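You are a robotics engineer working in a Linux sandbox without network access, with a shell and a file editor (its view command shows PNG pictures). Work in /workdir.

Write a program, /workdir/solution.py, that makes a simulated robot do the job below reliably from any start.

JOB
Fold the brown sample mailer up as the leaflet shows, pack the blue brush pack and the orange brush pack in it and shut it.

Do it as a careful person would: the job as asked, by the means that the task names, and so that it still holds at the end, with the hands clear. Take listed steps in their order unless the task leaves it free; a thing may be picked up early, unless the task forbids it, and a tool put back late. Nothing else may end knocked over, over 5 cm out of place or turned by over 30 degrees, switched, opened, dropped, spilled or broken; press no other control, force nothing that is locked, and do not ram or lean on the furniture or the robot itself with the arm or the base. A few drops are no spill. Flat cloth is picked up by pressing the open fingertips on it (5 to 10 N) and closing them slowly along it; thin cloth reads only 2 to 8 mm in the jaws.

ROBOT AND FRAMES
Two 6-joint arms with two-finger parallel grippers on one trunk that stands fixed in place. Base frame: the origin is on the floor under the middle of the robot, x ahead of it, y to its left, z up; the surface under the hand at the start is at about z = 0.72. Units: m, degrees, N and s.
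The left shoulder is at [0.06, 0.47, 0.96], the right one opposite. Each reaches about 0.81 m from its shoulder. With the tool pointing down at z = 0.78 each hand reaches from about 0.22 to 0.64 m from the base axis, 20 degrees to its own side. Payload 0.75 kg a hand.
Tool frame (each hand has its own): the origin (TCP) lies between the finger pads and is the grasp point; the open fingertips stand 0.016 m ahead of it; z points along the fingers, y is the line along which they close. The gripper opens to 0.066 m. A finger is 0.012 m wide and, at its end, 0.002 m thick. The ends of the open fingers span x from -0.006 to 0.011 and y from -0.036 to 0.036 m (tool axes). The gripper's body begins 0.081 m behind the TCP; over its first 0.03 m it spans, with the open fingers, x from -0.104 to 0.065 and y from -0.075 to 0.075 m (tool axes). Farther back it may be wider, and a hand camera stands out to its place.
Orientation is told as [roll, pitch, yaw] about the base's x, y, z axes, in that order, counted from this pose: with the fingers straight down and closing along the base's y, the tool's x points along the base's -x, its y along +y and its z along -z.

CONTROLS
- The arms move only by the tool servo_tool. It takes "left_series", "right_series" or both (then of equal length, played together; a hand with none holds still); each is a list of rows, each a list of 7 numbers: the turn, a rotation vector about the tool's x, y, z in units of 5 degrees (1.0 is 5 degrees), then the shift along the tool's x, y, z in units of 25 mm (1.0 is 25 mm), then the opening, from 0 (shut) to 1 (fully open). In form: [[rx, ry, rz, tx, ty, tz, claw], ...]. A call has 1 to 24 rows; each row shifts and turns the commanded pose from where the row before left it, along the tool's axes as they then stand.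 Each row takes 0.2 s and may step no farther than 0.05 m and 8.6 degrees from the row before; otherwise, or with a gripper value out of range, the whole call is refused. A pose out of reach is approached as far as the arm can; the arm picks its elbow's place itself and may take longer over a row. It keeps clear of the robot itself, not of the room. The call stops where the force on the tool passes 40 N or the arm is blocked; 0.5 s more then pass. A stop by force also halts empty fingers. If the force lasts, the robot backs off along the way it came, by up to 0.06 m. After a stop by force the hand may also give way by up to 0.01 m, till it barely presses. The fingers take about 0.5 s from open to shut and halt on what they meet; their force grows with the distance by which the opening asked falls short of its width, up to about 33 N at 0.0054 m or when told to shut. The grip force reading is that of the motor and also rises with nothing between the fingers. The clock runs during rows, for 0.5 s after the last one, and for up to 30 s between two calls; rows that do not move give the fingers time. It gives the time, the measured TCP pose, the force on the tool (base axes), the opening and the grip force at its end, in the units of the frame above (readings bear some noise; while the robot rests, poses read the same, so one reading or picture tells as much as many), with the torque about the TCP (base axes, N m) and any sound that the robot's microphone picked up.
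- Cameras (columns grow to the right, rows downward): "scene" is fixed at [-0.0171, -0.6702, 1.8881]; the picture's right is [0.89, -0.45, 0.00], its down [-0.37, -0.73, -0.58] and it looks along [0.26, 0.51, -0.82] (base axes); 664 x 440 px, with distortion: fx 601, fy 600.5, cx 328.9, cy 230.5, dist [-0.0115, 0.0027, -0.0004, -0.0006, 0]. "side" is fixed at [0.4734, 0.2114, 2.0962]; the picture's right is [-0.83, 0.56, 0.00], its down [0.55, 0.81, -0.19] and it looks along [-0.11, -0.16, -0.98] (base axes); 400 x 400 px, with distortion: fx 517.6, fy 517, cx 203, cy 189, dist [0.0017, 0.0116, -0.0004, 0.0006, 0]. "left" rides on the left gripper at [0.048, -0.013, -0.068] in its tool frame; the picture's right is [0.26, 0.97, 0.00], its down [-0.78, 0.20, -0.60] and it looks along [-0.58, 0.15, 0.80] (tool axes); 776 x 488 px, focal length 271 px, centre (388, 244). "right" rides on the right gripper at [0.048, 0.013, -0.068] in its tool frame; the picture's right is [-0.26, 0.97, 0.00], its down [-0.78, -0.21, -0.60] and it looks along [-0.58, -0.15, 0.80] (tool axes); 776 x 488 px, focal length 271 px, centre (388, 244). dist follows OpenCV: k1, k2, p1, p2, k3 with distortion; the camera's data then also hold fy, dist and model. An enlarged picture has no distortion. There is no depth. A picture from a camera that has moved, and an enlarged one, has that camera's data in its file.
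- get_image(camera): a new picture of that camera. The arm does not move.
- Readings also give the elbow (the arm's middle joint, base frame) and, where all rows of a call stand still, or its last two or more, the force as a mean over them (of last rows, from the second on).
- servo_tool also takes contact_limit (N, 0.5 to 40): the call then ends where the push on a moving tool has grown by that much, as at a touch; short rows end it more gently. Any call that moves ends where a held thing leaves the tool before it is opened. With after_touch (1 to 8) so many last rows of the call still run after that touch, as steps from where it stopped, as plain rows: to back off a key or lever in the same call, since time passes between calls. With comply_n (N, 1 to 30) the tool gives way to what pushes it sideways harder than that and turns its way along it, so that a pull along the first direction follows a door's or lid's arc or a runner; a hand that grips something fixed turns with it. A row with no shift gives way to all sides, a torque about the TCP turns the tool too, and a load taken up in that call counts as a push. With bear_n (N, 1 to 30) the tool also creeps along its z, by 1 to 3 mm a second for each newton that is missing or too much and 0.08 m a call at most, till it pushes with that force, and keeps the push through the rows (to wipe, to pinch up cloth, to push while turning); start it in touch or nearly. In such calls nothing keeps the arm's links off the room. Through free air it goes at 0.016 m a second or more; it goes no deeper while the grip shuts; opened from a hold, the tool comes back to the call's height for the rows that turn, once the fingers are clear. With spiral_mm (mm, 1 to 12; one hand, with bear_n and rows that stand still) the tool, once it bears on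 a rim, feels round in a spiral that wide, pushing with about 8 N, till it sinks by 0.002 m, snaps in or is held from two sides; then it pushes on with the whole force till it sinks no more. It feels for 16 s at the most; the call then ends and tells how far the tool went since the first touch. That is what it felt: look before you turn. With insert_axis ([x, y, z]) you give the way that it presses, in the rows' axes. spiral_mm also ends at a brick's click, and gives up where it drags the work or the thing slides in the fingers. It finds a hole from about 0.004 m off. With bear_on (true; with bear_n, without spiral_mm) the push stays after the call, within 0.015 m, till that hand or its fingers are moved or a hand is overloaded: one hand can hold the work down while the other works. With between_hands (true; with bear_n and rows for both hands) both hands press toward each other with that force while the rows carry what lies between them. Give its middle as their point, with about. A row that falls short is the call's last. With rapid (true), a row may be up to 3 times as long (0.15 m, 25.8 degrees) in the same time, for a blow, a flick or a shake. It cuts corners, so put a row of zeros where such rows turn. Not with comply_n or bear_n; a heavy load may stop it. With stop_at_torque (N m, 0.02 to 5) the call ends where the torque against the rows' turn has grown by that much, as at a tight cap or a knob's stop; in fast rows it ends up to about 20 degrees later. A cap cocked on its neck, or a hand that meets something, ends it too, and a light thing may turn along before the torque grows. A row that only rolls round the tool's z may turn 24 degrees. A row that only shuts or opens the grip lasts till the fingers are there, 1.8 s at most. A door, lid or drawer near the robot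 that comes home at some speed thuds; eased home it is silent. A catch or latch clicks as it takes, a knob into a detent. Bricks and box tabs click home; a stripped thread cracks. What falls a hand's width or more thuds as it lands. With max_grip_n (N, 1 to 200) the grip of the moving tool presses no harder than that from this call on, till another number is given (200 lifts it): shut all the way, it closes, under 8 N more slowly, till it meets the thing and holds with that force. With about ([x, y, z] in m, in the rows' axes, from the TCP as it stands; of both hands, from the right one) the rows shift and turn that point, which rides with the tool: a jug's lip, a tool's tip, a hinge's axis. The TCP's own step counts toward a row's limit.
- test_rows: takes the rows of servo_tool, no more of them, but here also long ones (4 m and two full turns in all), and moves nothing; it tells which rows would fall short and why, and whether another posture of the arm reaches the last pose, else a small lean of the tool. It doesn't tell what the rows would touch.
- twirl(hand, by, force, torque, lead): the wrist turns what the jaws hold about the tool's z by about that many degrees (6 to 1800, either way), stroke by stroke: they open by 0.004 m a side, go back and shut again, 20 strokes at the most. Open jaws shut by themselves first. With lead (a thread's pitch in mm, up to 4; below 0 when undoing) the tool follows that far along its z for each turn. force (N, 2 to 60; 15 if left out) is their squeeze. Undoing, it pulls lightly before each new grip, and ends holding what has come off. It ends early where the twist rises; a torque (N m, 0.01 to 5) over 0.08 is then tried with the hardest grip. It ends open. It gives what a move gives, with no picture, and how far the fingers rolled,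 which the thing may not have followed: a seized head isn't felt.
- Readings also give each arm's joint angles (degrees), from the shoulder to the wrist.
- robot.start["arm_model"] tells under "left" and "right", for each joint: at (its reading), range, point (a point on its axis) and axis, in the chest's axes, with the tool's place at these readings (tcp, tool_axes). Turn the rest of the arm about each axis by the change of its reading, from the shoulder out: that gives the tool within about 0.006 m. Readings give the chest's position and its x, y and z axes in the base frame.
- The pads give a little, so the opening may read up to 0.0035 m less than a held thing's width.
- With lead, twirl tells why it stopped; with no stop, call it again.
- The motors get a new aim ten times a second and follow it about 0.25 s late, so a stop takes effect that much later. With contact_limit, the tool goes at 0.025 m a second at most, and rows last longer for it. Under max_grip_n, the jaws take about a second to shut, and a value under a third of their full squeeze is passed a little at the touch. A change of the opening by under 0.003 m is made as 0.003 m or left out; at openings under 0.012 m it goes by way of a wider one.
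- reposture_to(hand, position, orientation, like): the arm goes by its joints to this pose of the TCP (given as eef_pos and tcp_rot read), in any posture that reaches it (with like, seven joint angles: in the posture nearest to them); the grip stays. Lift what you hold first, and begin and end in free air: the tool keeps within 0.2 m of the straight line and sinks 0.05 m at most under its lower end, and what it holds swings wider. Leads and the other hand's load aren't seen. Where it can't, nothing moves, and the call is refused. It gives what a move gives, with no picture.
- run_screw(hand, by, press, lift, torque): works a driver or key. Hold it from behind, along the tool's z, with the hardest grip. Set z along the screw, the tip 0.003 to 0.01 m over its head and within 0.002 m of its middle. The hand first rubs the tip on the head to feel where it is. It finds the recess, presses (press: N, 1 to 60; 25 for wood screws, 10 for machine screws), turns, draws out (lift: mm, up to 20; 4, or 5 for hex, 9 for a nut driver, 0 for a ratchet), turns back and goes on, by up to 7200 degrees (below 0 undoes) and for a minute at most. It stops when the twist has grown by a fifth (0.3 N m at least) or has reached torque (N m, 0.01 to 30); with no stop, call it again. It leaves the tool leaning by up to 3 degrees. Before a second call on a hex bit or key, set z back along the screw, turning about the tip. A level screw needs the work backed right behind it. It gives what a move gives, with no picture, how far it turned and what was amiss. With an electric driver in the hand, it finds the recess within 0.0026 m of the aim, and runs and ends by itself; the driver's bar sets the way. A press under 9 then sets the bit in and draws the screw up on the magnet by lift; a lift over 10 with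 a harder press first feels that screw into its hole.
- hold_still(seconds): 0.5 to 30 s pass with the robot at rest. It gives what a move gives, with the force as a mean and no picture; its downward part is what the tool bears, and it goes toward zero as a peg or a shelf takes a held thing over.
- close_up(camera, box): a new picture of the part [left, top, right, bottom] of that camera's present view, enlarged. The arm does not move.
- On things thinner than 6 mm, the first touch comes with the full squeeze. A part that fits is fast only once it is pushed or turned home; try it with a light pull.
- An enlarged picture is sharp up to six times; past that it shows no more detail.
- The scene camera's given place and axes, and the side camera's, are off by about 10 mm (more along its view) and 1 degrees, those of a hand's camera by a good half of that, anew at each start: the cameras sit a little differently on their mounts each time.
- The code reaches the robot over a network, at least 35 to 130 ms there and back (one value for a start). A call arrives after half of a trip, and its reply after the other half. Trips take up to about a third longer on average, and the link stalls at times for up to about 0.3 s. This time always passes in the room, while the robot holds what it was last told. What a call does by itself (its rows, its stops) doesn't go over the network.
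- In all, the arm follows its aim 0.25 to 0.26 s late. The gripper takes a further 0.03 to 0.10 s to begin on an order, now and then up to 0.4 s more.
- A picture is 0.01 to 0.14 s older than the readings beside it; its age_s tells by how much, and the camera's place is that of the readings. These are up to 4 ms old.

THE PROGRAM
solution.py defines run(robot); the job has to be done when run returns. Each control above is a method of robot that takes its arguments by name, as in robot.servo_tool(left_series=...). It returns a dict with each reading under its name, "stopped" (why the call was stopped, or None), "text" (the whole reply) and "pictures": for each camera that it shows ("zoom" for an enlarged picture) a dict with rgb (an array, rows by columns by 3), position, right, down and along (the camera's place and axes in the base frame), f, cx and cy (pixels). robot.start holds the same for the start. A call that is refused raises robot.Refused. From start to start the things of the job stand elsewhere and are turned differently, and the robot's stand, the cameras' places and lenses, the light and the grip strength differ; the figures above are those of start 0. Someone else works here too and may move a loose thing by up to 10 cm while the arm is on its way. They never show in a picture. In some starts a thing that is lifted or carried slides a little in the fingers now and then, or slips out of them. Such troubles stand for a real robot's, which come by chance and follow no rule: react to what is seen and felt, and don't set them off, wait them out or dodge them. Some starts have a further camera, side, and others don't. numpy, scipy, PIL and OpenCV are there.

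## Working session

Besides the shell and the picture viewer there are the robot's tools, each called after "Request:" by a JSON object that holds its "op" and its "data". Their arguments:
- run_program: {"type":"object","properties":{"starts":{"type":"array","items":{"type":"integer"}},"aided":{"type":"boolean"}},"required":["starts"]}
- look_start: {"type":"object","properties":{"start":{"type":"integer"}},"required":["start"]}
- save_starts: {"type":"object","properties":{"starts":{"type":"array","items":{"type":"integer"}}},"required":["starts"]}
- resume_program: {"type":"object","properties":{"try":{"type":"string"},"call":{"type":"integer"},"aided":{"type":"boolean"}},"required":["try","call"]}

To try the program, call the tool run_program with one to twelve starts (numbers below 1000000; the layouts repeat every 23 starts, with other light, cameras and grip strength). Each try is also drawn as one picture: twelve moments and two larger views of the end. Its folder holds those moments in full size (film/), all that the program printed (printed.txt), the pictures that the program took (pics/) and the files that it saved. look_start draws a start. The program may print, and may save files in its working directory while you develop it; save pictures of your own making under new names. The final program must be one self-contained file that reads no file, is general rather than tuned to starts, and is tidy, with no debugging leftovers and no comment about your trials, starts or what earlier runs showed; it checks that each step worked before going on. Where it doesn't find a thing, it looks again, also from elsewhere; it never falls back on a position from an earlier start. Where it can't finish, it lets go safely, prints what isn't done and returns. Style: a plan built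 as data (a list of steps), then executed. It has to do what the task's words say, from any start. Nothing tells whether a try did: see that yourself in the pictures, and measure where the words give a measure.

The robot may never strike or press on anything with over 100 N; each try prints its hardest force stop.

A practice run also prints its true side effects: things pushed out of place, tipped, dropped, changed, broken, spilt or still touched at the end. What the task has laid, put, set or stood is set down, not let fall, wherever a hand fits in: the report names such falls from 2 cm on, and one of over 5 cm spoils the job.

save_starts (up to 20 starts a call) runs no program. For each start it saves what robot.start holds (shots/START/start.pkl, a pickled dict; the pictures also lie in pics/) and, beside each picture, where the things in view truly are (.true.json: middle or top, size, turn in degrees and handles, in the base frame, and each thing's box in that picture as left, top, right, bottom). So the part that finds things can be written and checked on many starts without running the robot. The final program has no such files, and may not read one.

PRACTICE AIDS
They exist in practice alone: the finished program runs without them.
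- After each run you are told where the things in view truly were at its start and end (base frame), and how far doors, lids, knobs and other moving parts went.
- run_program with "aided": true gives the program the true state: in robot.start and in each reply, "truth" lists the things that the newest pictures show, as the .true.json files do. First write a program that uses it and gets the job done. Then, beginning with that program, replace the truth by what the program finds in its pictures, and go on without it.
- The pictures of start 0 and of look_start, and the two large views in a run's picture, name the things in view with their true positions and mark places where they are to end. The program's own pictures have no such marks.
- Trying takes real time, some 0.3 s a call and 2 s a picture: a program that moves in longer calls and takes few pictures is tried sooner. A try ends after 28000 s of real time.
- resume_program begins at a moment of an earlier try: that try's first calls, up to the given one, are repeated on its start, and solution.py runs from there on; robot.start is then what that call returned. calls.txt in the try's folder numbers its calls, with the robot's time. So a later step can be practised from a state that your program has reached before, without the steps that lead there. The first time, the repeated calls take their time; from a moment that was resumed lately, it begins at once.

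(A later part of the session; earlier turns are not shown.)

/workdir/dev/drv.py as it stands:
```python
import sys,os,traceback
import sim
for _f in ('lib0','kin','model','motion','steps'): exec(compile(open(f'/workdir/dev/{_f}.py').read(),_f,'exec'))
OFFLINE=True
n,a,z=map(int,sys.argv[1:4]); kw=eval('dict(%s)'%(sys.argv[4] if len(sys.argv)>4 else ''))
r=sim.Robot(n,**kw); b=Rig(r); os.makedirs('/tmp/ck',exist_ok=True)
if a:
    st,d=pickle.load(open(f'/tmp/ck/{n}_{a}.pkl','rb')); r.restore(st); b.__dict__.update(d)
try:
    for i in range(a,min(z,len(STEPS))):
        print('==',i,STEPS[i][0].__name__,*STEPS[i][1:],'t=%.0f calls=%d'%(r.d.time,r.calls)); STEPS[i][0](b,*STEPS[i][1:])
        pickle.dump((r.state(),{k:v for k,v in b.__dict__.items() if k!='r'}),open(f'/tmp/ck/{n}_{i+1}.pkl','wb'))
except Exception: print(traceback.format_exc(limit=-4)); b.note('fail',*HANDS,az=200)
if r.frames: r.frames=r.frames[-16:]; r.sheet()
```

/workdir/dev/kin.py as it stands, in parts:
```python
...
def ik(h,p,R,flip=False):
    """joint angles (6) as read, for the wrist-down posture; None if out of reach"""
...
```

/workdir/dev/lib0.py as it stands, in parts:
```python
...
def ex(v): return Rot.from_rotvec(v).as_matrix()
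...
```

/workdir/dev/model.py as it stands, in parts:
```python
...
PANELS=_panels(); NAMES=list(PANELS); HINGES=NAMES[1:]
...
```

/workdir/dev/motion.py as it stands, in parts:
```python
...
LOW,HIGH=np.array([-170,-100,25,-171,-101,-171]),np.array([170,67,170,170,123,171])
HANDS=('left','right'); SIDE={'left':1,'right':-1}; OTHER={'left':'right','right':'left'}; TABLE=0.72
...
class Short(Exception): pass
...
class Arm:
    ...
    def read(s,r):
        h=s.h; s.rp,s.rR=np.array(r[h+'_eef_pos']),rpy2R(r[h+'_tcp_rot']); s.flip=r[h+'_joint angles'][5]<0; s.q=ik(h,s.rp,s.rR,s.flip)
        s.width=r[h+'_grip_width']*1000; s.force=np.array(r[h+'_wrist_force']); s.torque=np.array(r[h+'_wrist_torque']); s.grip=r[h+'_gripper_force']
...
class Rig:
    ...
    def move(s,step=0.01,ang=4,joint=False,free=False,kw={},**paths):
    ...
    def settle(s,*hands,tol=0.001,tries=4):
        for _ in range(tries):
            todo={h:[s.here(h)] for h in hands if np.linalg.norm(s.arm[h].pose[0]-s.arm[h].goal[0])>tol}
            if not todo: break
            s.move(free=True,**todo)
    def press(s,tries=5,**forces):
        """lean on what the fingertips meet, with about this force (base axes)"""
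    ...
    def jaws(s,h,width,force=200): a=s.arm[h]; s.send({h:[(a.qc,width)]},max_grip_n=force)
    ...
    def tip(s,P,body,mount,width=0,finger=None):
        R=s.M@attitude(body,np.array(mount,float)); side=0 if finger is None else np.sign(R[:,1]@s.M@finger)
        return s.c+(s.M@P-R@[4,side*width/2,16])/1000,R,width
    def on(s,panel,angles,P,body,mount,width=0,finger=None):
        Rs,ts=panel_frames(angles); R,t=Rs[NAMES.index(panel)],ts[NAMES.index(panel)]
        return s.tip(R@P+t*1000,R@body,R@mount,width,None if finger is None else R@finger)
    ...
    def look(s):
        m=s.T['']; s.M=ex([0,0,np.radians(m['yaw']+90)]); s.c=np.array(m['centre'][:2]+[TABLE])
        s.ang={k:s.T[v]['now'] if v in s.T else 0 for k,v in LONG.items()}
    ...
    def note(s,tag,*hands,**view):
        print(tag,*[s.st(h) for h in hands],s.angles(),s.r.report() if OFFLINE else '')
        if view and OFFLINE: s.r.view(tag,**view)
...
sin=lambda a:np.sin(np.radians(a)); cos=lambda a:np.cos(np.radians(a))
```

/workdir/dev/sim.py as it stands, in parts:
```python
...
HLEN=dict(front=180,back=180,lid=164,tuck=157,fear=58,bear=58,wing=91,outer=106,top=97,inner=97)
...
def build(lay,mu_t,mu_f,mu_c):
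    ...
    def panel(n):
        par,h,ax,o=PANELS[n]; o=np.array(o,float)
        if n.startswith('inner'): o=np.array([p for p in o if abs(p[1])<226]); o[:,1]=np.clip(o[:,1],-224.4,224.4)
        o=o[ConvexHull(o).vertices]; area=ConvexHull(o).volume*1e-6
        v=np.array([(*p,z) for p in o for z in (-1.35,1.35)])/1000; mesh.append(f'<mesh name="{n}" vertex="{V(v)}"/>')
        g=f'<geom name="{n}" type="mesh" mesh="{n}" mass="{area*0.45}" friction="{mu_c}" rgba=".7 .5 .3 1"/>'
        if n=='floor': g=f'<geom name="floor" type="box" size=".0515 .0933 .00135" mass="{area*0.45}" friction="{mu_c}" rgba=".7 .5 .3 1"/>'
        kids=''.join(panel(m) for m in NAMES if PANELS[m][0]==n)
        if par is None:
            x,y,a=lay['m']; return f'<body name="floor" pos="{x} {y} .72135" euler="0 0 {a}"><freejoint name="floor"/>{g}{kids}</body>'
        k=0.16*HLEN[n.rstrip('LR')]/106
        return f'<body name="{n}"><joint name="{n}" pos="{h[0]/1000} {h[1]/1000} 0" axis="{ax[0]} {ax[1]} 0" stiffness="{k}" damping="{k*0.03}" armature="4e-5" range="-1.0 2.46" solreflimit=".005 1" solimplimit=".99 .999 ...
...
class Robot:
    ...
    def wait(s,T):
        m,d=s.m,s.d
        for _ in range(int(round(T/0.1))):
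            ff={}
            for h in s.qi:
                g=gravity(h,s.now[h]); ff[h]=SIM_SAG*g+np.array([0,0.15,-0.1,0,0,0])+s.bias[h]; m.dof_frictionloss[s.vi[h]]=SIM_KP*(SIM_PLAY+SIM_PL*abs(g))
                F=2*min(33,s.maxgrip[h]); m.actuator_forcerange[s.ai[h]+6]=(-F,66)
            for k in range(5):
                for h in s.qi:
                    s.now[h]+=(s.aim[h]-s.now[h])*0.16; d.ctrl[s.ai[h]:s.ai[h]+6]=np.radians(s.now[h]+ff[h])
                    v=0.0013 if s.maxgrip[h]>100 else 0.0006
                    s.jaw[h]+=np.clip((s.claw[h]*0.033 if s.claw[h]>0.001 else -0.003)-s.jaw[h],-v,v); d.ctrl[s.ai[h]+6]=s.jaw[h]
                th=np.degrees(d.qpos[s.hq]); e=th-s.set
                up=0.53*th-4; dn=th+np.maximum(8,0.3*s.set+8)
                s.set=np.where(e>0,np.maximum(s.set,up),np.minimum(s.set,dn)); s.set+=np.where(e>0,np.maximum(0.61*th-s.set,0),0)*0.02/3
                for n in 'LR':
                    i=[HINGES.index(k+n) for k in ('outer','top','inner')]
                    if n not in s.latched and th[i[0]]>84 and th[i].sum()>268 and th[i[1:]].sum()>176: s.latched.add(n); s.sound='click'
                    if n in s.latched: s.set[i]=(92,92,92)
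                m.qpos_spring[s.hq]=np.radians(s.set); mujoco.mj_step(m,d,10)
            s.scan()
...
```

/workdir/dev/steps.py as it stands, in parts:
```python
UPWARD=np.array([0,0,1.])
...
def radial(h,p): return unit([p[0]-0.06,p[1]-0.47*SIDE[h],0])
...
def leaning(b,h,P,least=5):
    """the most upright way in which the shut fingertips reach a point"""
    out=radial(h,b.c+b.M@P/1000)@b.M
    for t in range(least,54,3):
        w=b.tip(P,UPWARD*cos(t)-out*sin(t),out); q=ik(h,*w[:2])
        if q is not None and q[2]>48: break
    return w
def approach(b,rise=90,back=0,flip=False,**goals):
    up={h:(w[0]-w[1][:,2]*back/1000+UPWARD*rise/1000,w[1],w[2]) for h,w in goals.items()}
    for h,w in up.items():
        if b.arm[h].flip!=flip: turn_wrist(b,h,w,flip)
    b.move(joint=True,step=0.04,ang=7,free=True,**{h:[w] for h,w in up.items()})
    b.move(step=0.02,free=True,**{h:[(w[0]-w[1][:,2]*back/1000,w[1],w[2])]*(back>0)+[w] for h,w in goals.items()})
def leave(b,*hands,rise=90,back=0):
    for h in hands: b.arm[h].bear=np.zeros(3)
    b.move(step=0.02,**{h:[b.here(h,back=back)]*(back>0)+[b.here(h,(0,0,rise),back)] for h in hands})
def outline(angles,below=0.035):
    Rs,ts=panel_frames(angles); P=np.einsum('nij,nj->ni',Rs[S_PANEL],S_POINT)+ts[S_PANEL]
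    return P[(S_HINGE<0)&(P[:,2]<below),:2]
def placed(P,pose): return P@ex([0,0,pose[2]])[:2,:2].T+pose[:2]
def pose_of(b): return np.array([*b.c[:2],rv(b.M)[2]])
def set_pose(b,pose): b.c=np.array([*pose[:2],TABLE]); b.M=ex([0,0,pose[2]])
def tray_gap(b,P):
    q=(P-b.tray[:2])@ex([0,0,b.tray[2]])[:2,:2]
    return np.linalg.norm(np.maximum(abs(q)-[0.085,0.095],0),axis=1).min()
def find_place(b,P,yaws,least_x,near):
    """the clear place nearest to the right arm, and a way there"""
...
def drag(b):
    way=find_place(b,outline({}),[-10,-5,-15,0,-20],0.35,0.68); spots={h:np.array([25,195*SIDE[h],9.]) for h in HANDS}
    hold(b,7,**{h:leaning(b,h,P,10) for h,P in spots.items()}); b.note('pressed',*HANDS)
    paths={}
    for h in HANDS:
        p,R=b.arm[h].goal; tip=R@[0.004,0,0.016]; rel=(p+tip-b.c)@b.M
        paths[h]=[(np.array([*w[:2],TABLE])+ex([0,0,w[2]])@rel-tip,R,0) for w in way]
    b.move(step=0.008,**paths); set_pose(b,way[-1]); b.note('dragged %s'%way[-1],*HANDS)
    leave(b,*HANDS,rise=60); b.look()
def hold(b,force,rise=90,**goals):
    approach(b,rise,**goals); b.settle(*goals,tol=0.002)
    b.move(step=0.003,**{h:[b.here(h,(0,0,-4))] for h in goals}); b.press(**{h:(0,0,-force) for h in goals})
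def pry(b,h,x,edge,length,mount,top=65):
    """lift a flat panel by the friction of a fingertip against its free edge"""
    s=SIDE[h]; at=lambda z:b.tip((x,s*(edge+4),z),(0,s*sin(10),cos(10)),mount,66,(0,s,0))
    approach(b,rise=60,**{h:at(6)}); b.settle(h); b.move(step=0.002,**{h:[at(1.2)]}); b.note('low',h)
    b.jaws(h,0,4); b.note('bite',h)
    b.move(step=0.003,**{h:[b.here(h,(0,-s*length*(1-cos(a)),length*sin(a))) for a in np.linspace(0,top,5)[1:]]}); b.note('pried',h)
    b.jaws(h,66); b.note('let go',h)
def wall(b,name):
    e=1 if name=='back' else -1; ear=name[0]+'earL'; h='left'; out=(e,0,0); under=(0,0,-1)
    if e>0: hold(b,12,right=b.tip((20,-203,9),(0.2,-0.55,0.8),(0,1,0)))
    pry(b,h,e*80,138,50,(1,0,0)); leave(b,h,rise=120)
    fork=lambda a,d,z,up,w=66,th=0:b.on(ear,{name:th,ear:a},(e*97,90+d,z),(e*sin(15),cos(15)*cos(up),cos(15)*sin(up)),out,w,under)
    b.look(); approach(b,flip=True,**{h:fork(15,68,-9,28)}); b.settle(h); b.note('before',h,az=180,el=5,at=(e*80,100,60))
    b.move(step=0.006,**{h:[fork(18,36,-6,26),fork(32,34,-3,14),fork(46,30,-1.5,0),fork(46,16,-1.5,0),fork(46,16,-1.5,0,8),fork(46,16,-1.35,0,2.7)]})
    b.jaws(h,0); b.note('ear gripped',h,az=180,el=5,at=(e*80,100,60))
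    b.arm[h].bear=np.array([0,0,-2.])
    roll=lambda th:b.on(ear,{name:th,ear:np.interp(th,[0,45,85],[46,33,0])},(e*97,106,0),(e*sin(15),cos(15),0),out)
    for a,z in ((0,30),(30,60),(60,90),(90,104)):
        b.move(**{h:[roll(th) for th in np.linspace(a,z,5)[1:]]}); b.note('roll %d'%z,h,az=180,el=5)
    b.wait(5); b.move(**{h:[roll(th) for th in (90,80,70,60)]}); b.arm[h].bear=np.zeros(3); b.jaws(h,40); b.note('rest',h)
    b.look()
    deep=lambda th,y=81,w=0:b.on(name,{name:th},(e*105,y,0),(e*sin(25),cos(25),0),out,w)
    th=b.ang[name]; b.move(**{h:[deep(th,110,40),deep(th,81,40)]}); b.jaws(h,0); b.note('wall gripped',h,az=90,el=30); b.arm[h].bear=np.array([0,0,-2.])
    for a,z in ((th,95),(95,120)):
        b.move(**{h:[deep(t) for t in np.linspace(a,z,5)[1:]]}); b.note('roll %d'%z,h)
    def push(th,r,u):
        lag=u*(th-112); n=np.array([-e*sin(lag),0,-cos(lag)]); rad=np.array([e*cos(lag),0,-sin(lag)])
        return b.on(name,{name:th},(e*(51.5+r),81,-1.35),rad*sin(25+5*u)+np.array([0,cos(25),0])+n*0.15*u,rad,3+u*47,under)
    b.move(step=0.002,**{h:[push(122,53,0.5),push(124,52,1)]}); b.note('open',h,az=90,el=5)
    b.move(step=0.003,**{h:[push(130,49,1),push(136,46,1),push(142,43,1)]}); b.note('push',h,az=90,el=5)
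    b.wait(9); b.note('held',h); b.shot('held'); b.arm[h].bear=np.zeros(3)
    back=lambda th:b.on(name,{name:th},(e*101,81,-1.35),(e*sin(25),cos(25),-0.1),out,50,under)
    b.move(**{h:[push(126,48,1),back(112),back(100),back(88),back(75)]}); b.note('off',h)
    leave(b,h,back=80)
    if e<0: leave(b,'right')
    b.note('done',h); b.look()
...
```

```bash
cd /workdir/dev; python3 - <<'E'
s=open('steps.py').read()
a=s.index('def pry(')
s=s[:a]+'''def pry(b,h,hinge,out,length,mount,top=42):
    """lift a flat panel by the friction of a fingertip against its free edge; the jaws go on closing softly"""
    hinge,out=np.array([*hinge,0.]),np.array([*out,0.]); body=out*sin(6)+UPWARD*cos(6)
    at=lambda r,z:b.tip(hinge+out*r+UPWARD*z,body,mount,66,out)
    approach(b,rise=50,**{h:at(length+5,5)}); b.settle(h); b.move(step=0.003,**{h:[at(length+5,0)]}); b.note('low',h)
    b.arm[h].bear=b.M@(-out*4-UPWARD); b.move(step=0.003,**{h:[at(length,0)]}); b.note('edge',h)
    b.jaws(h,0,5); b.note('bite',h)
    b.move(step=0.004,**{h:[at(length*cos(a),length*sin(a))[:2]+(0,) for a in np.linspace(0,top,5)[1:]]}); b.arm[h].bear=np.zeros(3); b.note('pried',h)
def front_wall(b):
    h='left'; Y=45; hold(b,14,right=leaning(b,'right',np.array([25,-50,9.]),32)); b.note('held','right')
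    pry(b,h,(-51.5,Y),(-1,0),62.4,(0,1,0))
    b.move(**{h:[b.on('front',{'front':84},(-97,Y,0),(-1,0,0),(0,1,0))]}); b.jaws(h,0); b.note('pinched',h,az=90,el=10)
    arc=lambda a,r,w:b.tip((-51.5-r*cos(a)-1.35*sin(a),Y,1.35+r*sin(a)-1.35*cos(a)),(-sin(6),0,cos(6)),(0,1,0),w,(-1,0,0))
    b.move(step=0.006,**{h:[arc(88,46,16),arc(100,46,36)]+[arc(a,46,36) for a in (110,120,130,140)]}); b.note('over',h,az=90,el=10)
    b.press(**{h:b.M@[4,0,-11]}); b.note('pressed',h); b.wait(4); b.arm[h].bear=np.zeros(3)
    b.move(step=0.008,**{h:[arc(a,46,36) for a in (130,115,100,85,75)]}); b.note('off',h)
    leave(b,*HANDS,rise=80); b.look()
def back_wall(b):
    name='back'; e=1; ear='bearL'; h='left'; out=(e,0,0); under=(0,0,-1)
    hold(b,12,right=b.tip((20,-203,9),(0.2,-0.55,0.8),(0,1,0)))
    pry(b,h,(80,90),(0,1),48,(1,0,0),45); b.jaws(h,66); b.note('let go',h); leave(b,h,rise=120)
    fork=lambda a,d,z,up,w=66,th=0:b.on(ear,{name:th,ear:a},(e*97,90+d,z),(e*sin(15),cos(15)*cos(up),cos(15)*sin(up)),out,w,under)
    b.look(); approach(b,flip=True,**{h:fork(15,68,-9,28)}); b.settle(h); b.note('before',h)
    b.move(step=0.006,**{h:[fork(18,36,-6,26),fork(32,34,-3,14),fork(46,30,-1.5,0),fork(46,16,-1.5,0),fork(46,16,-1.5,0,8),fork(46,16,-1.35,0,2.7)]})
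    b.jaws(h,0); b.note('ear gripped',h)
    b.arm[h].bear=np.array([0,0,-2.])
    roll=lambda th:b.on(ear,{name:th,ear:np.interp(th,[0,45,85],[46,33,0])},(e*97,106,0),(e*sin(15),cos(15),0),out)
    b.move(**{h:[roll(th) for th in np.linspace(0,104,15)[1:]]}); b.note('roll',h)
    b.wait(2); b.move(**{h:[roll(th) for th in (90,80,70,60)]}); b.arm[h].bear=np.zeros(3); b.jaws(h,40); b.note('rest',h)
    b.look()
    deep=lambda th,y=81,w=0:b.on(name,{name:th},(e*105,y,0),(e*sin(25),cos(25),0),out,w)
    th=b.ang[name]; b.move(**{h:[deep(th,110,40),deep(th,81,40)]}); b.jaws(h,0); b.note('wall gripped',h); b.arm[h].bear=np.array([0,0,-2.])
    b.move(**{h:[deep(t) for t in np.linspace(th,120,9)[1:]]}); b.note('roll',h,az=90,el=30)
    def push(th,r,u):
        lag=u*(th-112); n=np.array([-e*sin(lag),0,-cos(lag)]); rad=np.array([e*cos(lag),0,-sin(lag)])
        return b.on(name,{name:th},(e*(51.5+r),81,-1.35),rad*sin(25+5*u)+np.array([0,cos(25),0])+n*0.15*u,rad,3+u*47,under)
    b.move(step=0.003,**{h:[push(122,53,0.5),push(124,52,1)]}); b.note('open',h,az=90,el=5)
    b.move(step=0.004,**{h:[push(130,49,1),push(136,47,1),push(141,46,1)]}); b.note('push',h)
    b.press(**{h:b.M@[-4,0,-11]}); b.note('pressed',h,az=90,el=5); b.wait(4); b.arm[h].bear=np.zeros(3)
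    back=lambda th:b.on(name,{name:th},(e*98,81,-1.35),(e*sin(25),cos(25),-0.1),out,50,under)
    b.move(**{h:[push(126,46,1),back(112),back(100),back(88),back(75)]}); b.note('off',h)
    leave(b,h,back=80); leave(b,'right'); b.note('done',h,az=200); b.look()
STEPS=[(survey,),(drag,),(front_wall,),(back_wall,)]
'''
open('steps.py','w').write(s)
s=open('sim.py').read()
s=s.replace("mass=\"{area*0.45}\"","mass=\"{area*0.7}\"").replace("k=0.16*HLEN[n.rstrip('LR')]/106","k=0.16*(HLEN[n.rstrip('LR')]/106)**0.5").replace("0.61*th-s.set","0.6*th-s.set").replace("*0.02/3","*0.02/2")
open('sim.py','w').write(s)
E
time python3 drv.py 12 0 4
```

```text
== 0 survey t=0 calls=1
== 1 drag t=2 calls=3
pressed l[ 24 197   3] F[0 0 6] w0 r[  24 -195    3] F[0 0 7] w0  |m [0 0] -0 t0 R.tipp>innerR:4 R.tipm>innerR:4 L.tipp>innerL:3 L.tipm>innerL:3
dragged [ 0.345   0.145  -0.1745] l[ 21 196   3] F[-4 -1 14] w0 r[  28 -197    3] F[ 2 -1  7] w0 topL=-1 |m [ 0 -5] 2 t0 L.tipp>innerL:10 L.tipm>innerL:10 R.tipp>innerR:8 R.tipm>innerR:8
== 2 front_wall t=19 calls=11
held r[ 25 -50   5] F[ 0  0 14] w0  |m [0 0] 0 t0 L.tipp>innerL:5 L.tipm>innerL:5 R.tipp>floor:7 R.tipm>floor:7
low l[-86  45   4] F[-1  1  3] w66  |m [0 0] 0 t0 R.tipp>floor:7 R.tipm>floor:7 L.tipp>table:3
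edge l[-81  44   4] F[-4  0  3] w66  |m [0 0] -0 t0 L.tipp>table:3 R.tipp>floor:7 R.tipm>floor:7 L.tipp>front:4
bite l[-83  46   3] F[-11   2   5] w53  |m [ 4 -1] -1 t0 R.tipp>floor:9 R.tipm>floor:9 L.tipp>front:11
pried l[-70  47  45] F[-11   3   8] w33 front=43 |m [ 8 -2] -3 t0 R.tipp>floor:12 R.tipm>floor:12 L.tipp>front:14
pinched l[-58  46  46] F[0 0 0] w0 front=22 |m [22 -5] -7 t0 R.tipp>floor:12 R.tipm>floor:12 L.tipp>front:14
over l[ 1 45 34] F[0 0 0] w36  |m [21 -5] -7 t0 R.tipp>floor:12 R.tipm>floor:12
pressed l[-6 65  5] F[0 0 1] w36  |m [20 -4] -7 t0 R.tipp>floor:12 R.tipm>floor:12 L.tipp>front:1
off l[-47  45  47] F[0 0 0] w36  |m [19 -4] -7 t0 R.tipp>floor:12 R.tipm>floor:12 L.tipp>front:1
== 3 back_wall t=62 calls=33
low l[ 80 110   4] F[-1  0  4] w66 topR=-1 |m [0 0] 0 t0 R.tipp>floor:12 R.tipm>floor:12 R.tipp>innerR:6 R.tipm>innerR:6 L.tipp>table:4
edge l[ 80 105   4] F[-2  5  3] w66 innerR=1 |m [0 0] -0 t0 L.tipp>table:4 R.tipp>innerR:7 R.tipm>innerR:7 L.tipp>bearL:6
bite l[ 81 112   3] F[ 1 10  1] w50  |m [1 0] -0 t0 L.tipp>bearL:10 R.tipp>innerR:9 R.tipm>innerR:10
pried l[84 88 49] F[2 2 4] w0 bearL=90 |m [3 0] -1 t0 L.tipp>bearL:20 R.tipp>innerR:10 R.tipm>innerR:11 L.tipm>bearL:8
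let go l[83 84 50] F[0 0 0] w66 bearL=46 |m [3 0] -1 t0 L.tipp>bearL:5 R.tipp>innerR:10 R.tipm>innerR:11
before l[ 97 136  34] F[0 0 0] w66  |m [0 0] 0 t0 R.tipp>innerR:10 R.tipm>innerR:11
ear gripped l[ 98 102  13] F[ 4 15 -1] w1  |m [1 1] -0 t0 R.tipp>innerR:10 R.tipm>innerR:11 L.tipp>bearL:38 L.tipm>bearL:41
roll l[ 43 109  47] F[-9 -3  7] w0 back=104 lid=2 bearL=2 |m [3 3] -1 t0 L.tipp>bearL:54 L.tipm>bearL:54 R.tipp>innerR:12 R.tipm>innerR:13 L.finp>bearL:25 L.finm>bearL:22
rest l[ 72 105  47] F[0 0 0] w40 back=55 lid=-2 bearL=12 |m [1 3] -0 t0 L.tipp>bearL:56 L.finp>bearL:30 L.tipm>bearL:52 L.finm>bearL:25 R.tipp>innerR:11 R.tipm>innerR:12
wall gripped l[85 81 50] F[0 1 0] w2 lid=-0 bearL=0 |m [0 0] 0 t0 R.tipp>innerR:9 R.tipm>innerR:11 L.tipp>back:13 L.tipm>back:12 L.tipp>lid:14 L.tipm>lid:13 L.tipp>wingL:9 L.tipm>wingL:9 L.tipp>bearL:6 L.tipm>bearL:7
roll l[24 80 54] F[-4 -1  8] w2 back=118 lid=2 |m [1 0] -0 t0 L.tipp>back:14 L.tipm>back:25 L.tipp>lid:14 L.tipm>lid:10 L.tipp>wingL:13 L.tipm>wingL:13 L.tipp>bearL:6 L.tipm>bearL:14 R.tipp>innerR:10 R.tipm>innerR:11
open l[ 4 86 39] F[2 0 4] w50 back=120 lid=5 bearL=3 topL=0 |m [1 0] -0 t0 L.tipp>back:4 L.tipp>lid:1 L.tipp>wingL:0 R.tipp>innerR:10 R.tipm>innerR:11
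push l[-3 85 26] F[ 0 -1  7] w50 back=137 lid=7 bearL=0 |m [1 0] -0 t0 L.tipp>back:5 R.tipp>innerR:10 R.tipm>innerR:11
pressed l[-6 85 23] F[ 4  0 11] w51 back=141 tuck=1 bearR=-2 |m [1 0] -0 t0 L.tipp>back:11 R.tipp>innerR:10 R.tipm>innerR:11
off l[41 84 52] F[0 0 0] w50 back=84 lid=5 bearL=11 bearR=0 |m [-3  0] 1 t0 L.tipp>back:11 R.tipp>innerR:10 R.tipm>innerR:11
done l[ 57 156 173] F[0 0 0] w50 topR=-0 |m [-3 -3] 1 t0 R.tipp>innerR:10 R.tipm>innerR:11
real	0m28.482s
user	0m28.469s
sys	0m0.093s
```

```bash
cd /workdir/dev; python3 - <<'E'
s=open('steps.py').read()
a=s.index('def pry('); z=s.index('def back_wall')
s=s[:a]+'''def pry(b,h,hinge,out,length,mount,top=52):
    """lift a flat panel by the friction of a fingertip against its free edge, and let it go"""
    hinge,out=np.array([*hinge,0.]),np.array([*out,0.]); body=out*sin(6)+UPWARD*cos(6)
    at=lambda r,z,w=66:b.tip(hinge+out*r+UPWARD*z,body,mount,w,out)
    approach(b,rise=50,**{h:at(length+6,5)}); b.settle(h); b.move(step=0.003,**{h:[at(length+6,-0.3)]}); b.note('low',h)
    b.arm[h].bear=-b.M@out*4; b.move(**{h:[at(length+3,-0.3)]}); b.jaws(h,0,3); b.note('bite',h)
    b.move(step=0.004,**{h:[at(length*cos(a)+3,length*sin(a))[:2]+(0,) for a in np.linspace(0,top,5)[1:]]}); b.arm[h].bear=np.zeros(3); b.note('pried',h)
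    b.jaws(h,66); b.note('let go',h)
    return at
def stand_up(b,h,hinge,out,length,mount):
    """pry a panel up, sweep it upright with the outer finger and take hold of it"""
    at=pry(b,h,hinge,out,length,mount)
    b.move(**{h:[at(length+6,40),at(length+6,5)]}); b.note('under',h)
    b.move(step=0.006,**{h:[at(length*cos(a),z,w) for a,z,w in ((15,6,66),(30,17,66),(45,29,56),(60,38,40),(72,42,24))]+[at(44*cos(84)+1.4,44,2.7)]})
    b.jaws(h,0); b.note('pinched',h,az=90,el=10)
def front_wall(b):
    h='left'; Y=45; hold(b,16,right=leaning(b,'right',np.array([25,-50,9.]),32)); b.note('held','right')
    stand_up(b,h,(-51.5,Y),(-1,0),62.4,(0,1,0))
    arc=lambda a,r,w:b.tip((-51.5-r*cos(a)-1.35*sin(a),Y,1.35+r*sin(a)-1.35*cos(a)),(-sin(6),0,cos(6)),(0,1,0),w,(-1,0,0))
    b.move(step=0.006,**{h:[arc(88,45,16),arc(100,45,36)]+[arc(a,45,36) for a in (110,120,130,140)]}); b.note('over',h,az=90,el=10)
    b.press(**{h:b.M@[4,0,-11]}); b.note('pressed',h); b.wait(4); b.arm[h].bear=np.zeros(3)
    b.move(step=0.008,**{h:[arc(a,45,36) for a in (130,115,100,85,75)]}); b.note('off',h)
    leave(b,*HANDS,rise=80); b.look()
'''+s[z:].replace("(1,0,0),45); b.jaws(h,66); b.note('let go',h);","(1,0,0));")
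open('steps.py','w').write(s)
E
time python3 drv.py 12 2 4 | cut -c1-200
```

```text
== 2 front_wall t=19 calls=12
held r[ 25 -50   5] F[ 0  0 16] w0  |m [0 0] 0 t0 L.tipp>innerL:5 L.tipm>innerL:5 R.tipp>floor:8 R.tipm>floor:8
low l[-87  45   4] F[-1  1  4] w66  |m [0 0] 0 t0 R.tipp>floor:8 R.tipm>floor:8 L.tipp>table:4
bite l[-82  44   4] F[-6  0  3] w62  |m [0 0] -0 t0 L.tipp>table:5 R.tipp>floor:8 R.tipm>floor:8 L.tipp>front:6
pried l[-61  45  54] F[-7  2  7] w49 front=55 |m [2 0] -1 t0 R.tipp>floor:10 R.tipm>floor:10 L.tipp>front:9
let go l[-55  43  63] F[0 0 0] w66 front=34 |m [ 4 -1] -1 t0 R.tipp>floor:20 R.tipm>floor:19 L.tipp>front:3
under l[-87  45   8] F[0 0 0] w66  |m [ 4 -1] -1 t0 R.tipp>floor:13 R.tipm>floor:13
pinched l[-54  44  46] F[-2  0 -5] w2 front=83 |m [2 0] -0 t0 R.tipp>floor:14 R.tipm>floor:14 L.tipp>front:41 L.tipm>front:39
over l[-5 41 41] F[-15   5  24] w37 front=122 fearR=-20 |m [ 5 -2] -0 t0 R.tipp>floor:14 R.tipm>floor:14 L.tipp>front:30 R.finp>fearR:16 R.cam>fearR:6 R.finp>front:24
pressed l[-5 41 41] F[-3 -1 14] w36  |m [ 6 -2] -0 t0 R.tipp>floor:13 R.tipm>floor:13 L.tipp>front:22 R.finp>front:22 R.finp>fearR:4
off l[-47  45  46] F[0 0 0] w36 front=72 fearR=-8 |m [ 7 -2] -0 t0 R.tipp>floor:12 R.tipm>floor:12 L.tipp>front:14 R.finp>front:11 R.finp>fearR:4 R.cam>fearR:1
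== 3 back_wall t=64 calls=32
low l[ 80 111   4] F[-2  1 10] w66 topR=-1 innerR=1 |m [0 0] 0 t0 R.tipp>floor:8 R.tipm>floor:8 R.tipp>innerR:6 R.tipm>innerR:6 L.tipp>table:10
bite l[ 80 107   4] F[1 6 0] w60  |m [1 0] -0 t0 L.tipp>table:9 R.tipp>innerR:7 R.tipm>innerR:8 L.tipp>bearL:6
pried l[80 84 50] F[0 0 0] w0 bearL=44 |m [2 0] -1 t0 L.tipp>bearL:15 R.tipp>innerR:8 R.tipm>innerR:9
let go l[80 84 50] F[0 0 0] w66  |m [2 0] -1 t0 R.tipp>innerR:8 R.tipm>innerR:9
before l[ 97 135  34] F[0 0 0] w66  |m [0 0] 0 t0 R.tipp>innerR:8 R.tipm>innerR:9
ear gripped l[ 98 102  14] F[0 3 0] w2 bearL=46 |m [1 0] -0 t0 R.tipp>innerR:9 R.tipm>innerR:10 L.tipp>bearL:39 L.tipm>bearL:37
roll l[ 43 108  47] F[3 1 4] w0 back=104 lid=2 bearL=1 |m [2 1] -1 t0 L.tipp>bearL:56 L.tipm>bearL:52 R.tipp>innerR:14 R.tipm>innerR:15 L.finp>bearL:18 L.finm>bearL:24
rest l[ 72 105  47] F[0 0 0] w40 back=55 lid=-2 bearL=12 |m [2 2] -0 t0 L.tipp>bearL:57 L.finp>bearL:28 L.tipm>bearL:54 L.finm>bearL:24 R.tipp>innerR:10 R.tipm>innerR:11
wall gripped l[83 81 47] F[ 1  1 -1] w2 lid=-0 bearL=-0 |m [-1  0] 0 t0 R.tipp>innerR:9 R.tipm>innerR:10 L.tipp>back:12 L.tipm>back:13 L.tipm>lid:8 L.tipm>wingL:12 L.tipp>bearL:12 L.tipm>bearL:15 L.ti
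roll l[24 81 49] F[-2  2  6] w2 back=120 |m [0 0] -0 t0 L.tipp>back:22 L.tipm>back:23 L.tipp>lid:9 L.tipm>lid:10 L.tipp>wingL:17 L.tipm>wingL:16 L.tipp>bearL:14 L.tipm>bearL:15 R.tipp>innerR:10 R.tipm
open l[ 4 85 39] F[2 0 4] w50 back=119 lid=5 bearL=3 topL=0 |m [0 0] -0 t0 L.tipp>back:4 L.tipp>lid:1 R.tipp>innerR:10 R.tipm>innerR:11 L.tipp>bearL:0
push l[-3 85 26] F[0 0 7] w50 back=136 lid=7 bearL=0 |m [0 0] -0 t0 L.tipp>back:5 R.tipp>innerR:10 R.tipm>innerR:11
pressed l[-6 85 23] F[ 5  0 10] w51 back=141 lid=8 tuck=1 bearR=-2 |m [0 0] -0 t0 L.tipp>back:11 R.tipp>innerR:10 R.tipm>innerR:11
off l[41 84 52] F[0 0 0] w50 back=84 lid=5 bearL=11 bearR=0 |m [-4  0] 1 t0 L.tipp>back:11 R.tipp>innerR:10 R.tipm>innerR:11
done l[ 57 156 173] F[0 0 0] w50 topR=0 |m [-4 -2] 1 t0 R.tipp>innerR:9 R.tipm>innerR:10
real	0m28.684s
user	0m28.562s
sys	0m0.092s
```

```bash
cd /workdir/dev; python3 - <<'E'
s=open('steps.py').read()
a=s.index('def front_wall('); z=s.index('def back_wall')
s=s[:a]+'''def front_wall(b):
    h='left'; Y=35; hold(b,14,right=leaning(b,'right',np.array([15,-55,9.]),32)); b.note('held','right')
    stand_up(b,h,(-51.5,Y),(-1,0),62.4,(0,1,0))
    leave(b,'right',rise=40,back=100); b.arm[h].bear=np.array([0,0,-4.])
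    roll=lambda a:b.on('front',{'front':a},(-95.5,Y,0),(-1,0,0),(0,1,0))
    b.move(**{h:[roll(a) for a in np.linspace(84,142,7)[1:]]}); b.note('over',h,az=90,el=10); b.wait(4)
    b.move(**{h:[roll(a) for a in np.linspace(142,84,7)[1:]]}); b.arm[h].bear=np.zeros(3); b.jaws(h,40); b.note('off',h)
    leave(b,h,rise=90); b.look()
'''+s[z:]
open('steps.py','w').write(s)
E
time python3 drv.py 12 2 3 | cut -c1-200; for n in 8 2 5; do python3 drv.py $n 0 4 | grep -E "^(==|drag|over|off|done|fail|Short|Runt|.*Error)" | cut -c1-150; done
```

```text
== 2 front_wall t=19 calls=12
held r[ 15 -55   5] F[ 0  0 14] w0  |m [0 0] 0 t0 L.tipp>innerL:5 L.tipm>innerL:5 R.tipp>floor:7 R.tipm>floor:7
low l[-87  35   4] F[-1  1  5] w66  |m [0 0] 0 t0 R.tipp>floor:7 R.tipm>floor:7 L.tipp>table:5
bite l[-82  34   4] F[-6  0  3] w62  |m [0 0] -0 t0 L.tipp>table:4 R.tipp>floor:7 R.tipm>floor:7 L.tipp>front:6
pried l[-61  35  55] F[-7  2  7] w49 front=55 |m [2 0] -1 t0 R.tipp>floor:10 R.tipm>floor:10 L.tipp>front:9
let go l[-55  33  63] F[0 0 0] w66 front=34 |m [ 5 -1] -1 t0 R.tipp>floor:18 R.tipm>floor:18 L.tipp>front:3
under l[-87  35   8] F[0 0 0] w66  |m [ 5 -1] -1 t0 R.tipp>floor:13 R.tipm>floor:13
pinched l[-55  34  46] F[-2 -1 -6] w2 front=84 topL=0 |m [2 0] -0 t0 R.tipp>floor:13 R.tipm>floor:13 L.tipp>front:38 L.tipm>front:36
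over l[-17  36  28] F[ 7 -1  0] w1 front=135 back=7 |m [18  2] 1 t7 R.tipp>floor:9 R.tipm>floor:9 L.tipp>front:56 L.tipm>front:52 L.finp>front:30 L.finm>front:10
off l[-58  37  42] F[0 0 0] w40 front=78 back=1 lid=-2 |m [-11   3] -0 t0 L.tipp>front:51 L.finp>front:30 L.tipm>front:67 L.finm>front:25 tuck>leaflet:20 L.tipm>floor:45
== 0 survey t=0 calls=1
== 1 drag t=2 calls=3
Short: right joint limit [49. 71. 45. -0. 11. -0.]
fail l[ 25 195  99] F[0 0 0] w0 r[  25 -195   99] F[0 0 0] w0  |m [0 0] 0 t0 
== 0 survey t=0 calls=1
== 1 drag t=2 calls=3
dragged [ 0.345   0.185  -0.3491] l[ 22 199   3] F[-1  4  8] w0 r[  23 -195    4] F[-1  1  7] w0  |m [-2  6] -0 t0 L.tipp>innerL:9 L.tipm>innerL:9 R.t
== 2 front_wall t=17 calls=10
over l[-17  36  28] F[-7  0  3] w0 front=136 back=7 |m [16  3] 0 t7 R.tipp>floor:12 R.tipm>floor:12 L.tipp>front:45 L.tipm>front:42 L.finp>front:37 L.
off l[-59  36  43] F[0 0 0] w40 front=79 back=1 lid=-2 |m [-12   3] -0 t0 L.tipp>front:55 L.tipm>front:95 L.finp>front:37 innerR>tray:1 L.finm>front:2
== 3 back_wall t=65 calls=30
off l[41 84 52] F[0 0 0] w50 front=79 back=84 lid=5 fearL=0 bearL=11 bearR=0 |m [-4  0] 1 t0 L.finm>fearL:0 L.tipp>back:11 R.tipp>innerR:10 R.tipm>inn
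Short: left joint limit [  -2.   42.   81. -129. -104.   61.]
fail l[41 84 52] F[0 0 0] w50 r[  19 -207    5] F[ 0  0 20] w0  |m [-4  0] 1 t0 
== 0 survey t=0 calls=1
== 1 drag t=2 calls=3
dragged [ 0.32    0.155  -0.1745] l[ 24 194   3] F[ 1 -1  6] w0 r[  21 -197    3] F[-3 -2  9] w0  |m [-2 -1] -1 t0 L.tipp>innerL:5 L.tipm>innerL:5 R.t
== 2 front_wall t=15 calls=10
Short: force
fail l[-87  34  36] F[ 0  0 19] w66 r[ 15 -55   5] F[ 0  0 14] w0  |m [0 0] 0 t0 R.tipp>floor:7 R.tipm>floor:7 L.rail>platform:87
real	0m10.242s
user	0m10.306s
sys	0m0.082s
```

```bash
cd /workdir/dev; python3 - <<'E'
s=open('sim.py').read()
s=s.replace('''density="300"\'''','''density="300" priority="1" solref=".004 1" solimp=".99 .998 .001"\'''')
open('sim.py','w').write(s)
s=open('steps.py').read()
a=s.index('def leaning('); z=s.index('def approach')
s=s[:a]+'''def within(h,w,spare=4):
    q=ik(h,*w[:2]); return q is not None and q[2]>42 and q[4]>14 and (q>LOW+spare).all() and (q<HIGH-spare).all()
def leaning(b,h,P,least=5):
    """the most upright way in which the shut fingertips reach a point"""
    out=radial(h,b.c+b.M@P/1000)@b.M
    for t in range(least,54,3):
        w=b.tip(P,UPWARD*cos(t)-out*sin(t),out)
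        if within(h,w): return w
    raise Short('the %s hand cannot reach the mailer'%h)
'''+s[z:]
a=s.index('def find_place('); z=s.index('def survey')
s=s[:a]+'''def find_place(b,P,cost,near):
    """the best clear place for an outline, and a way there"""
    start=pose_of(b); floor=np.array(PANELS['floor'][3])/1000; gap=min(0.015,tray_gap(b,placed(P,start))-0.002); found=[]
    for yaw in np.radians(np.arange(-36,13,3)):
        for x in np.arange(0.29,0.47,0.005):
            Q=placed(P,[x,0,yaw])
            if Q[:,0].min()<0.18 or Q[:,0].max()>b.span[1]+0.003 or placed(floor,[x,0,yaw])[:,0].min()<b.span[0]: continue
            y=0.36
            while np.hypot(x-0.06,y+0.47)>near and tray_gap(b,Q+[0,y-0.005])>0.016: y-=0.005
            found.append((max(near,np.hypot(x-0.06,y+0.47))+cost(x,np.degrees(yaw)),x,y,yaw))
    goal=np.array(min(found)[1:])
    for y in np.arange(goal[1],0.4,0.01):
        via=np.array([goal[0],y,goal[2]])
        if all(tray_gap(b,placed(P,start+(via-start)*u))>gap for u in np.linspace(0,1,15)): break
    return [p+(q-p)*u for p,q in ((start,via),(via,goal)) for u in np.arange(1,7)/6 if np.abs(q-p).max()>1e-3]
def carry(b,h,way):
    p,R=b.arm[h].goal; p,R=(p-b.c)@b.M,b.M.T@R; turns=[ex([0,0,w[2]]) for w in way]
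    if way: b.move(step=0.015,ang=3,**{h:[(np.array([*w[:2],TABLE])+M@p,M@R,0) for w,M in zip(way,turns)]}); set_pose(b,way[-1])
    b.note('carried to %s'%(pose_of(b)*[1,1,57.3]).round(3),h)
'''+s[z:]
s=s.replace("way=find_place(b,outline({}),[-10,-5,-15,0,-20],0.35,0.68); spots={h:np.array([25,195*SIDE[h],9.]) for h in HANDS}",
"way=find_place(b,outline({}),lambda x,yaw:5*max(0,0.19+0.175*cos(yaw)-x)+0.1*abs(x-0.36)+0.001*abs(yaw+10),0.68)\n    spots={'left':np.array([15,195,9.]),'right':np.array([-15 if np.hypot(*(b.c[:2]-[0.06,-0.47]))>0.72 else 15,-205,9.])}")
s=s.replace("""    b.move(**{h:[roll(a) for a in np.linspace(142,84,7)[1:]]}); b.arm[h].bear=np.zeros(3); b.jaws(h,40); b.note('off',h)
""","""    b.move(**{h:[roll(a) for a in np.linspace(142,85,7)[1:]]}); b.arm[h].bear=np.array([0,0,-1.]); b.note('back',h)
    carry(b,h,find_place(b,outline({'front':85}),lambda x,yaw:0.1*abs(x-0.35)+0.004*abs(yaw+4),0.70)); b.jaws(h,40); b.note('off',h)
""")
open('steps.py','w').write(s)
E
cat > all.sh <<'E'
#!/bin/bash
# all.sh from to "grep pattern" kw layouts...
a=$1; z=$2; pat=$3; kw=$4; shift 4; mkdir -p /tmp/out
printf '%s\n' "$@" | OMP_NUM_THREADS=1 xargs -P2 -I{} sh -c "python3 drv.py {} $a $z '$kw' > /tmp/out/{}.txt 2>&1"
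for n in "$@"; do grep -E "^($pat|fail|Short|Runt|.*Error)" /tmp/out/$n.txt | sed "s/^/$n: /" | cut -c1-${W:-130}; done
E
chmod +x all.sh; time W=100 ./all.sh 0 4 "drag|over|carried|done" "" 12 8 2 5 0 4 17
```

```text
12: Short: the left hand cannot reach the mailer
12: fail l[157 304 328] F[0 0 0] w66 r[-215 -337  326] F[0 0 0] w66  |m [0 0] 0 t0 
8: Short: the right hand cannot reach the mailer
8: fail l[-70 203 328] F[0 0 0] w66 r[-275 -509  326] F[0 0 0] w66  |m [0 0] 0 t0 
2: dragged [ 0.35    0.195  -0.4189] l[ 10 199   3] F[1 2 4] w0 r[ -17 -206    3] F[0 1 1] w0  |m [-
2: over l[-17  35  28] F[-1 -1  2] w3 front=139 back=3 fearL=-2 fearR=-2 |m [7 3] 1 t2 R.tipp>floor:
2: carried to [ 0.29  0.19 -3.  ] l[-56  36  45] F[0 0 0] w3 front=79 outerR=-1 |m [-2  3] -0 t6 L.t
2: done l[ 57 156 173] F[0 0 0] w50 topR=0 |m [-4 -2] 1 t0 R.tipp>innerR:8 R.tipm>innerR:10
5: dragged [ 0.325   0.165  -0.3665] l[ 12 192   3] F[-7 -3 30] w0 r[  20 -209    3] F[ 3 -8 19] w0 
5: over l[-17  36  28] F[3 0 2] w2 front=140 back=2 fearL=-2 fearR=-2 |m [7 3] 1 t2 R.tipp>floor:10 
5: carried to [ 0.325  0.175 -3.   ] l[-56  36  45] F[0 0 0] w3 front=80 outerL=-1 outerR=-1 |m [-2 
5: done l[ 57 156 173] F[0 0 0] w50 topR=0 |m [-5 -3] 1 t0 R.tipp>innerR:8 R.tipm>innerR:10
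0: Short: the left hand cannot reach the mailer
0: fail l[170 313 328] F[0 0 0] w66 r[-168 -347  326] F[0 0 0] w66  |m [0 0] 0 t0 
4: dragged [ 0.365   0.135  -0.1571] l[ 12 200   3] F[-11   5  39] w0 r[ -14 -206    4] F[ 0 -2  9] 
4: over l[-17  36  28] F[-1 -1  2] w3 front=140 back=2 fearL=-2 fearR=-2 |m [7 3] 1 t2 R.tipp>floor:
4: carried to [ 0.35   0.165 -3.   ] l[-56  35  44] F[0 0 0] w3 front=79 outerR=-1 |m [-3  2] -0 t5 
4: done l[ 57 156 173] F[0 0 0] w50 topR=0 |m [-6 -2] 1 t0 R.tipp>innerR:9 R.tipm>innerR:11
17: dragged [ 0.37    0.135  -0.1571] l[ 12 200   3] F[-9  5 33] w0 r[ -14 -206    4] F[0 0 7] w0  |
17: Short: left joint limit [ 34.  67.  50.  22. 110. 115.]
17: fail l[-54  34  47] F[5 0 1] w2 r[  -6 -104  130] F[0 0 0] w0 front=82 back=2 |m [2 1] 0 t1 R.ti
real	1m5.551s
user	1m49.477s
sys	0m0.424s
```

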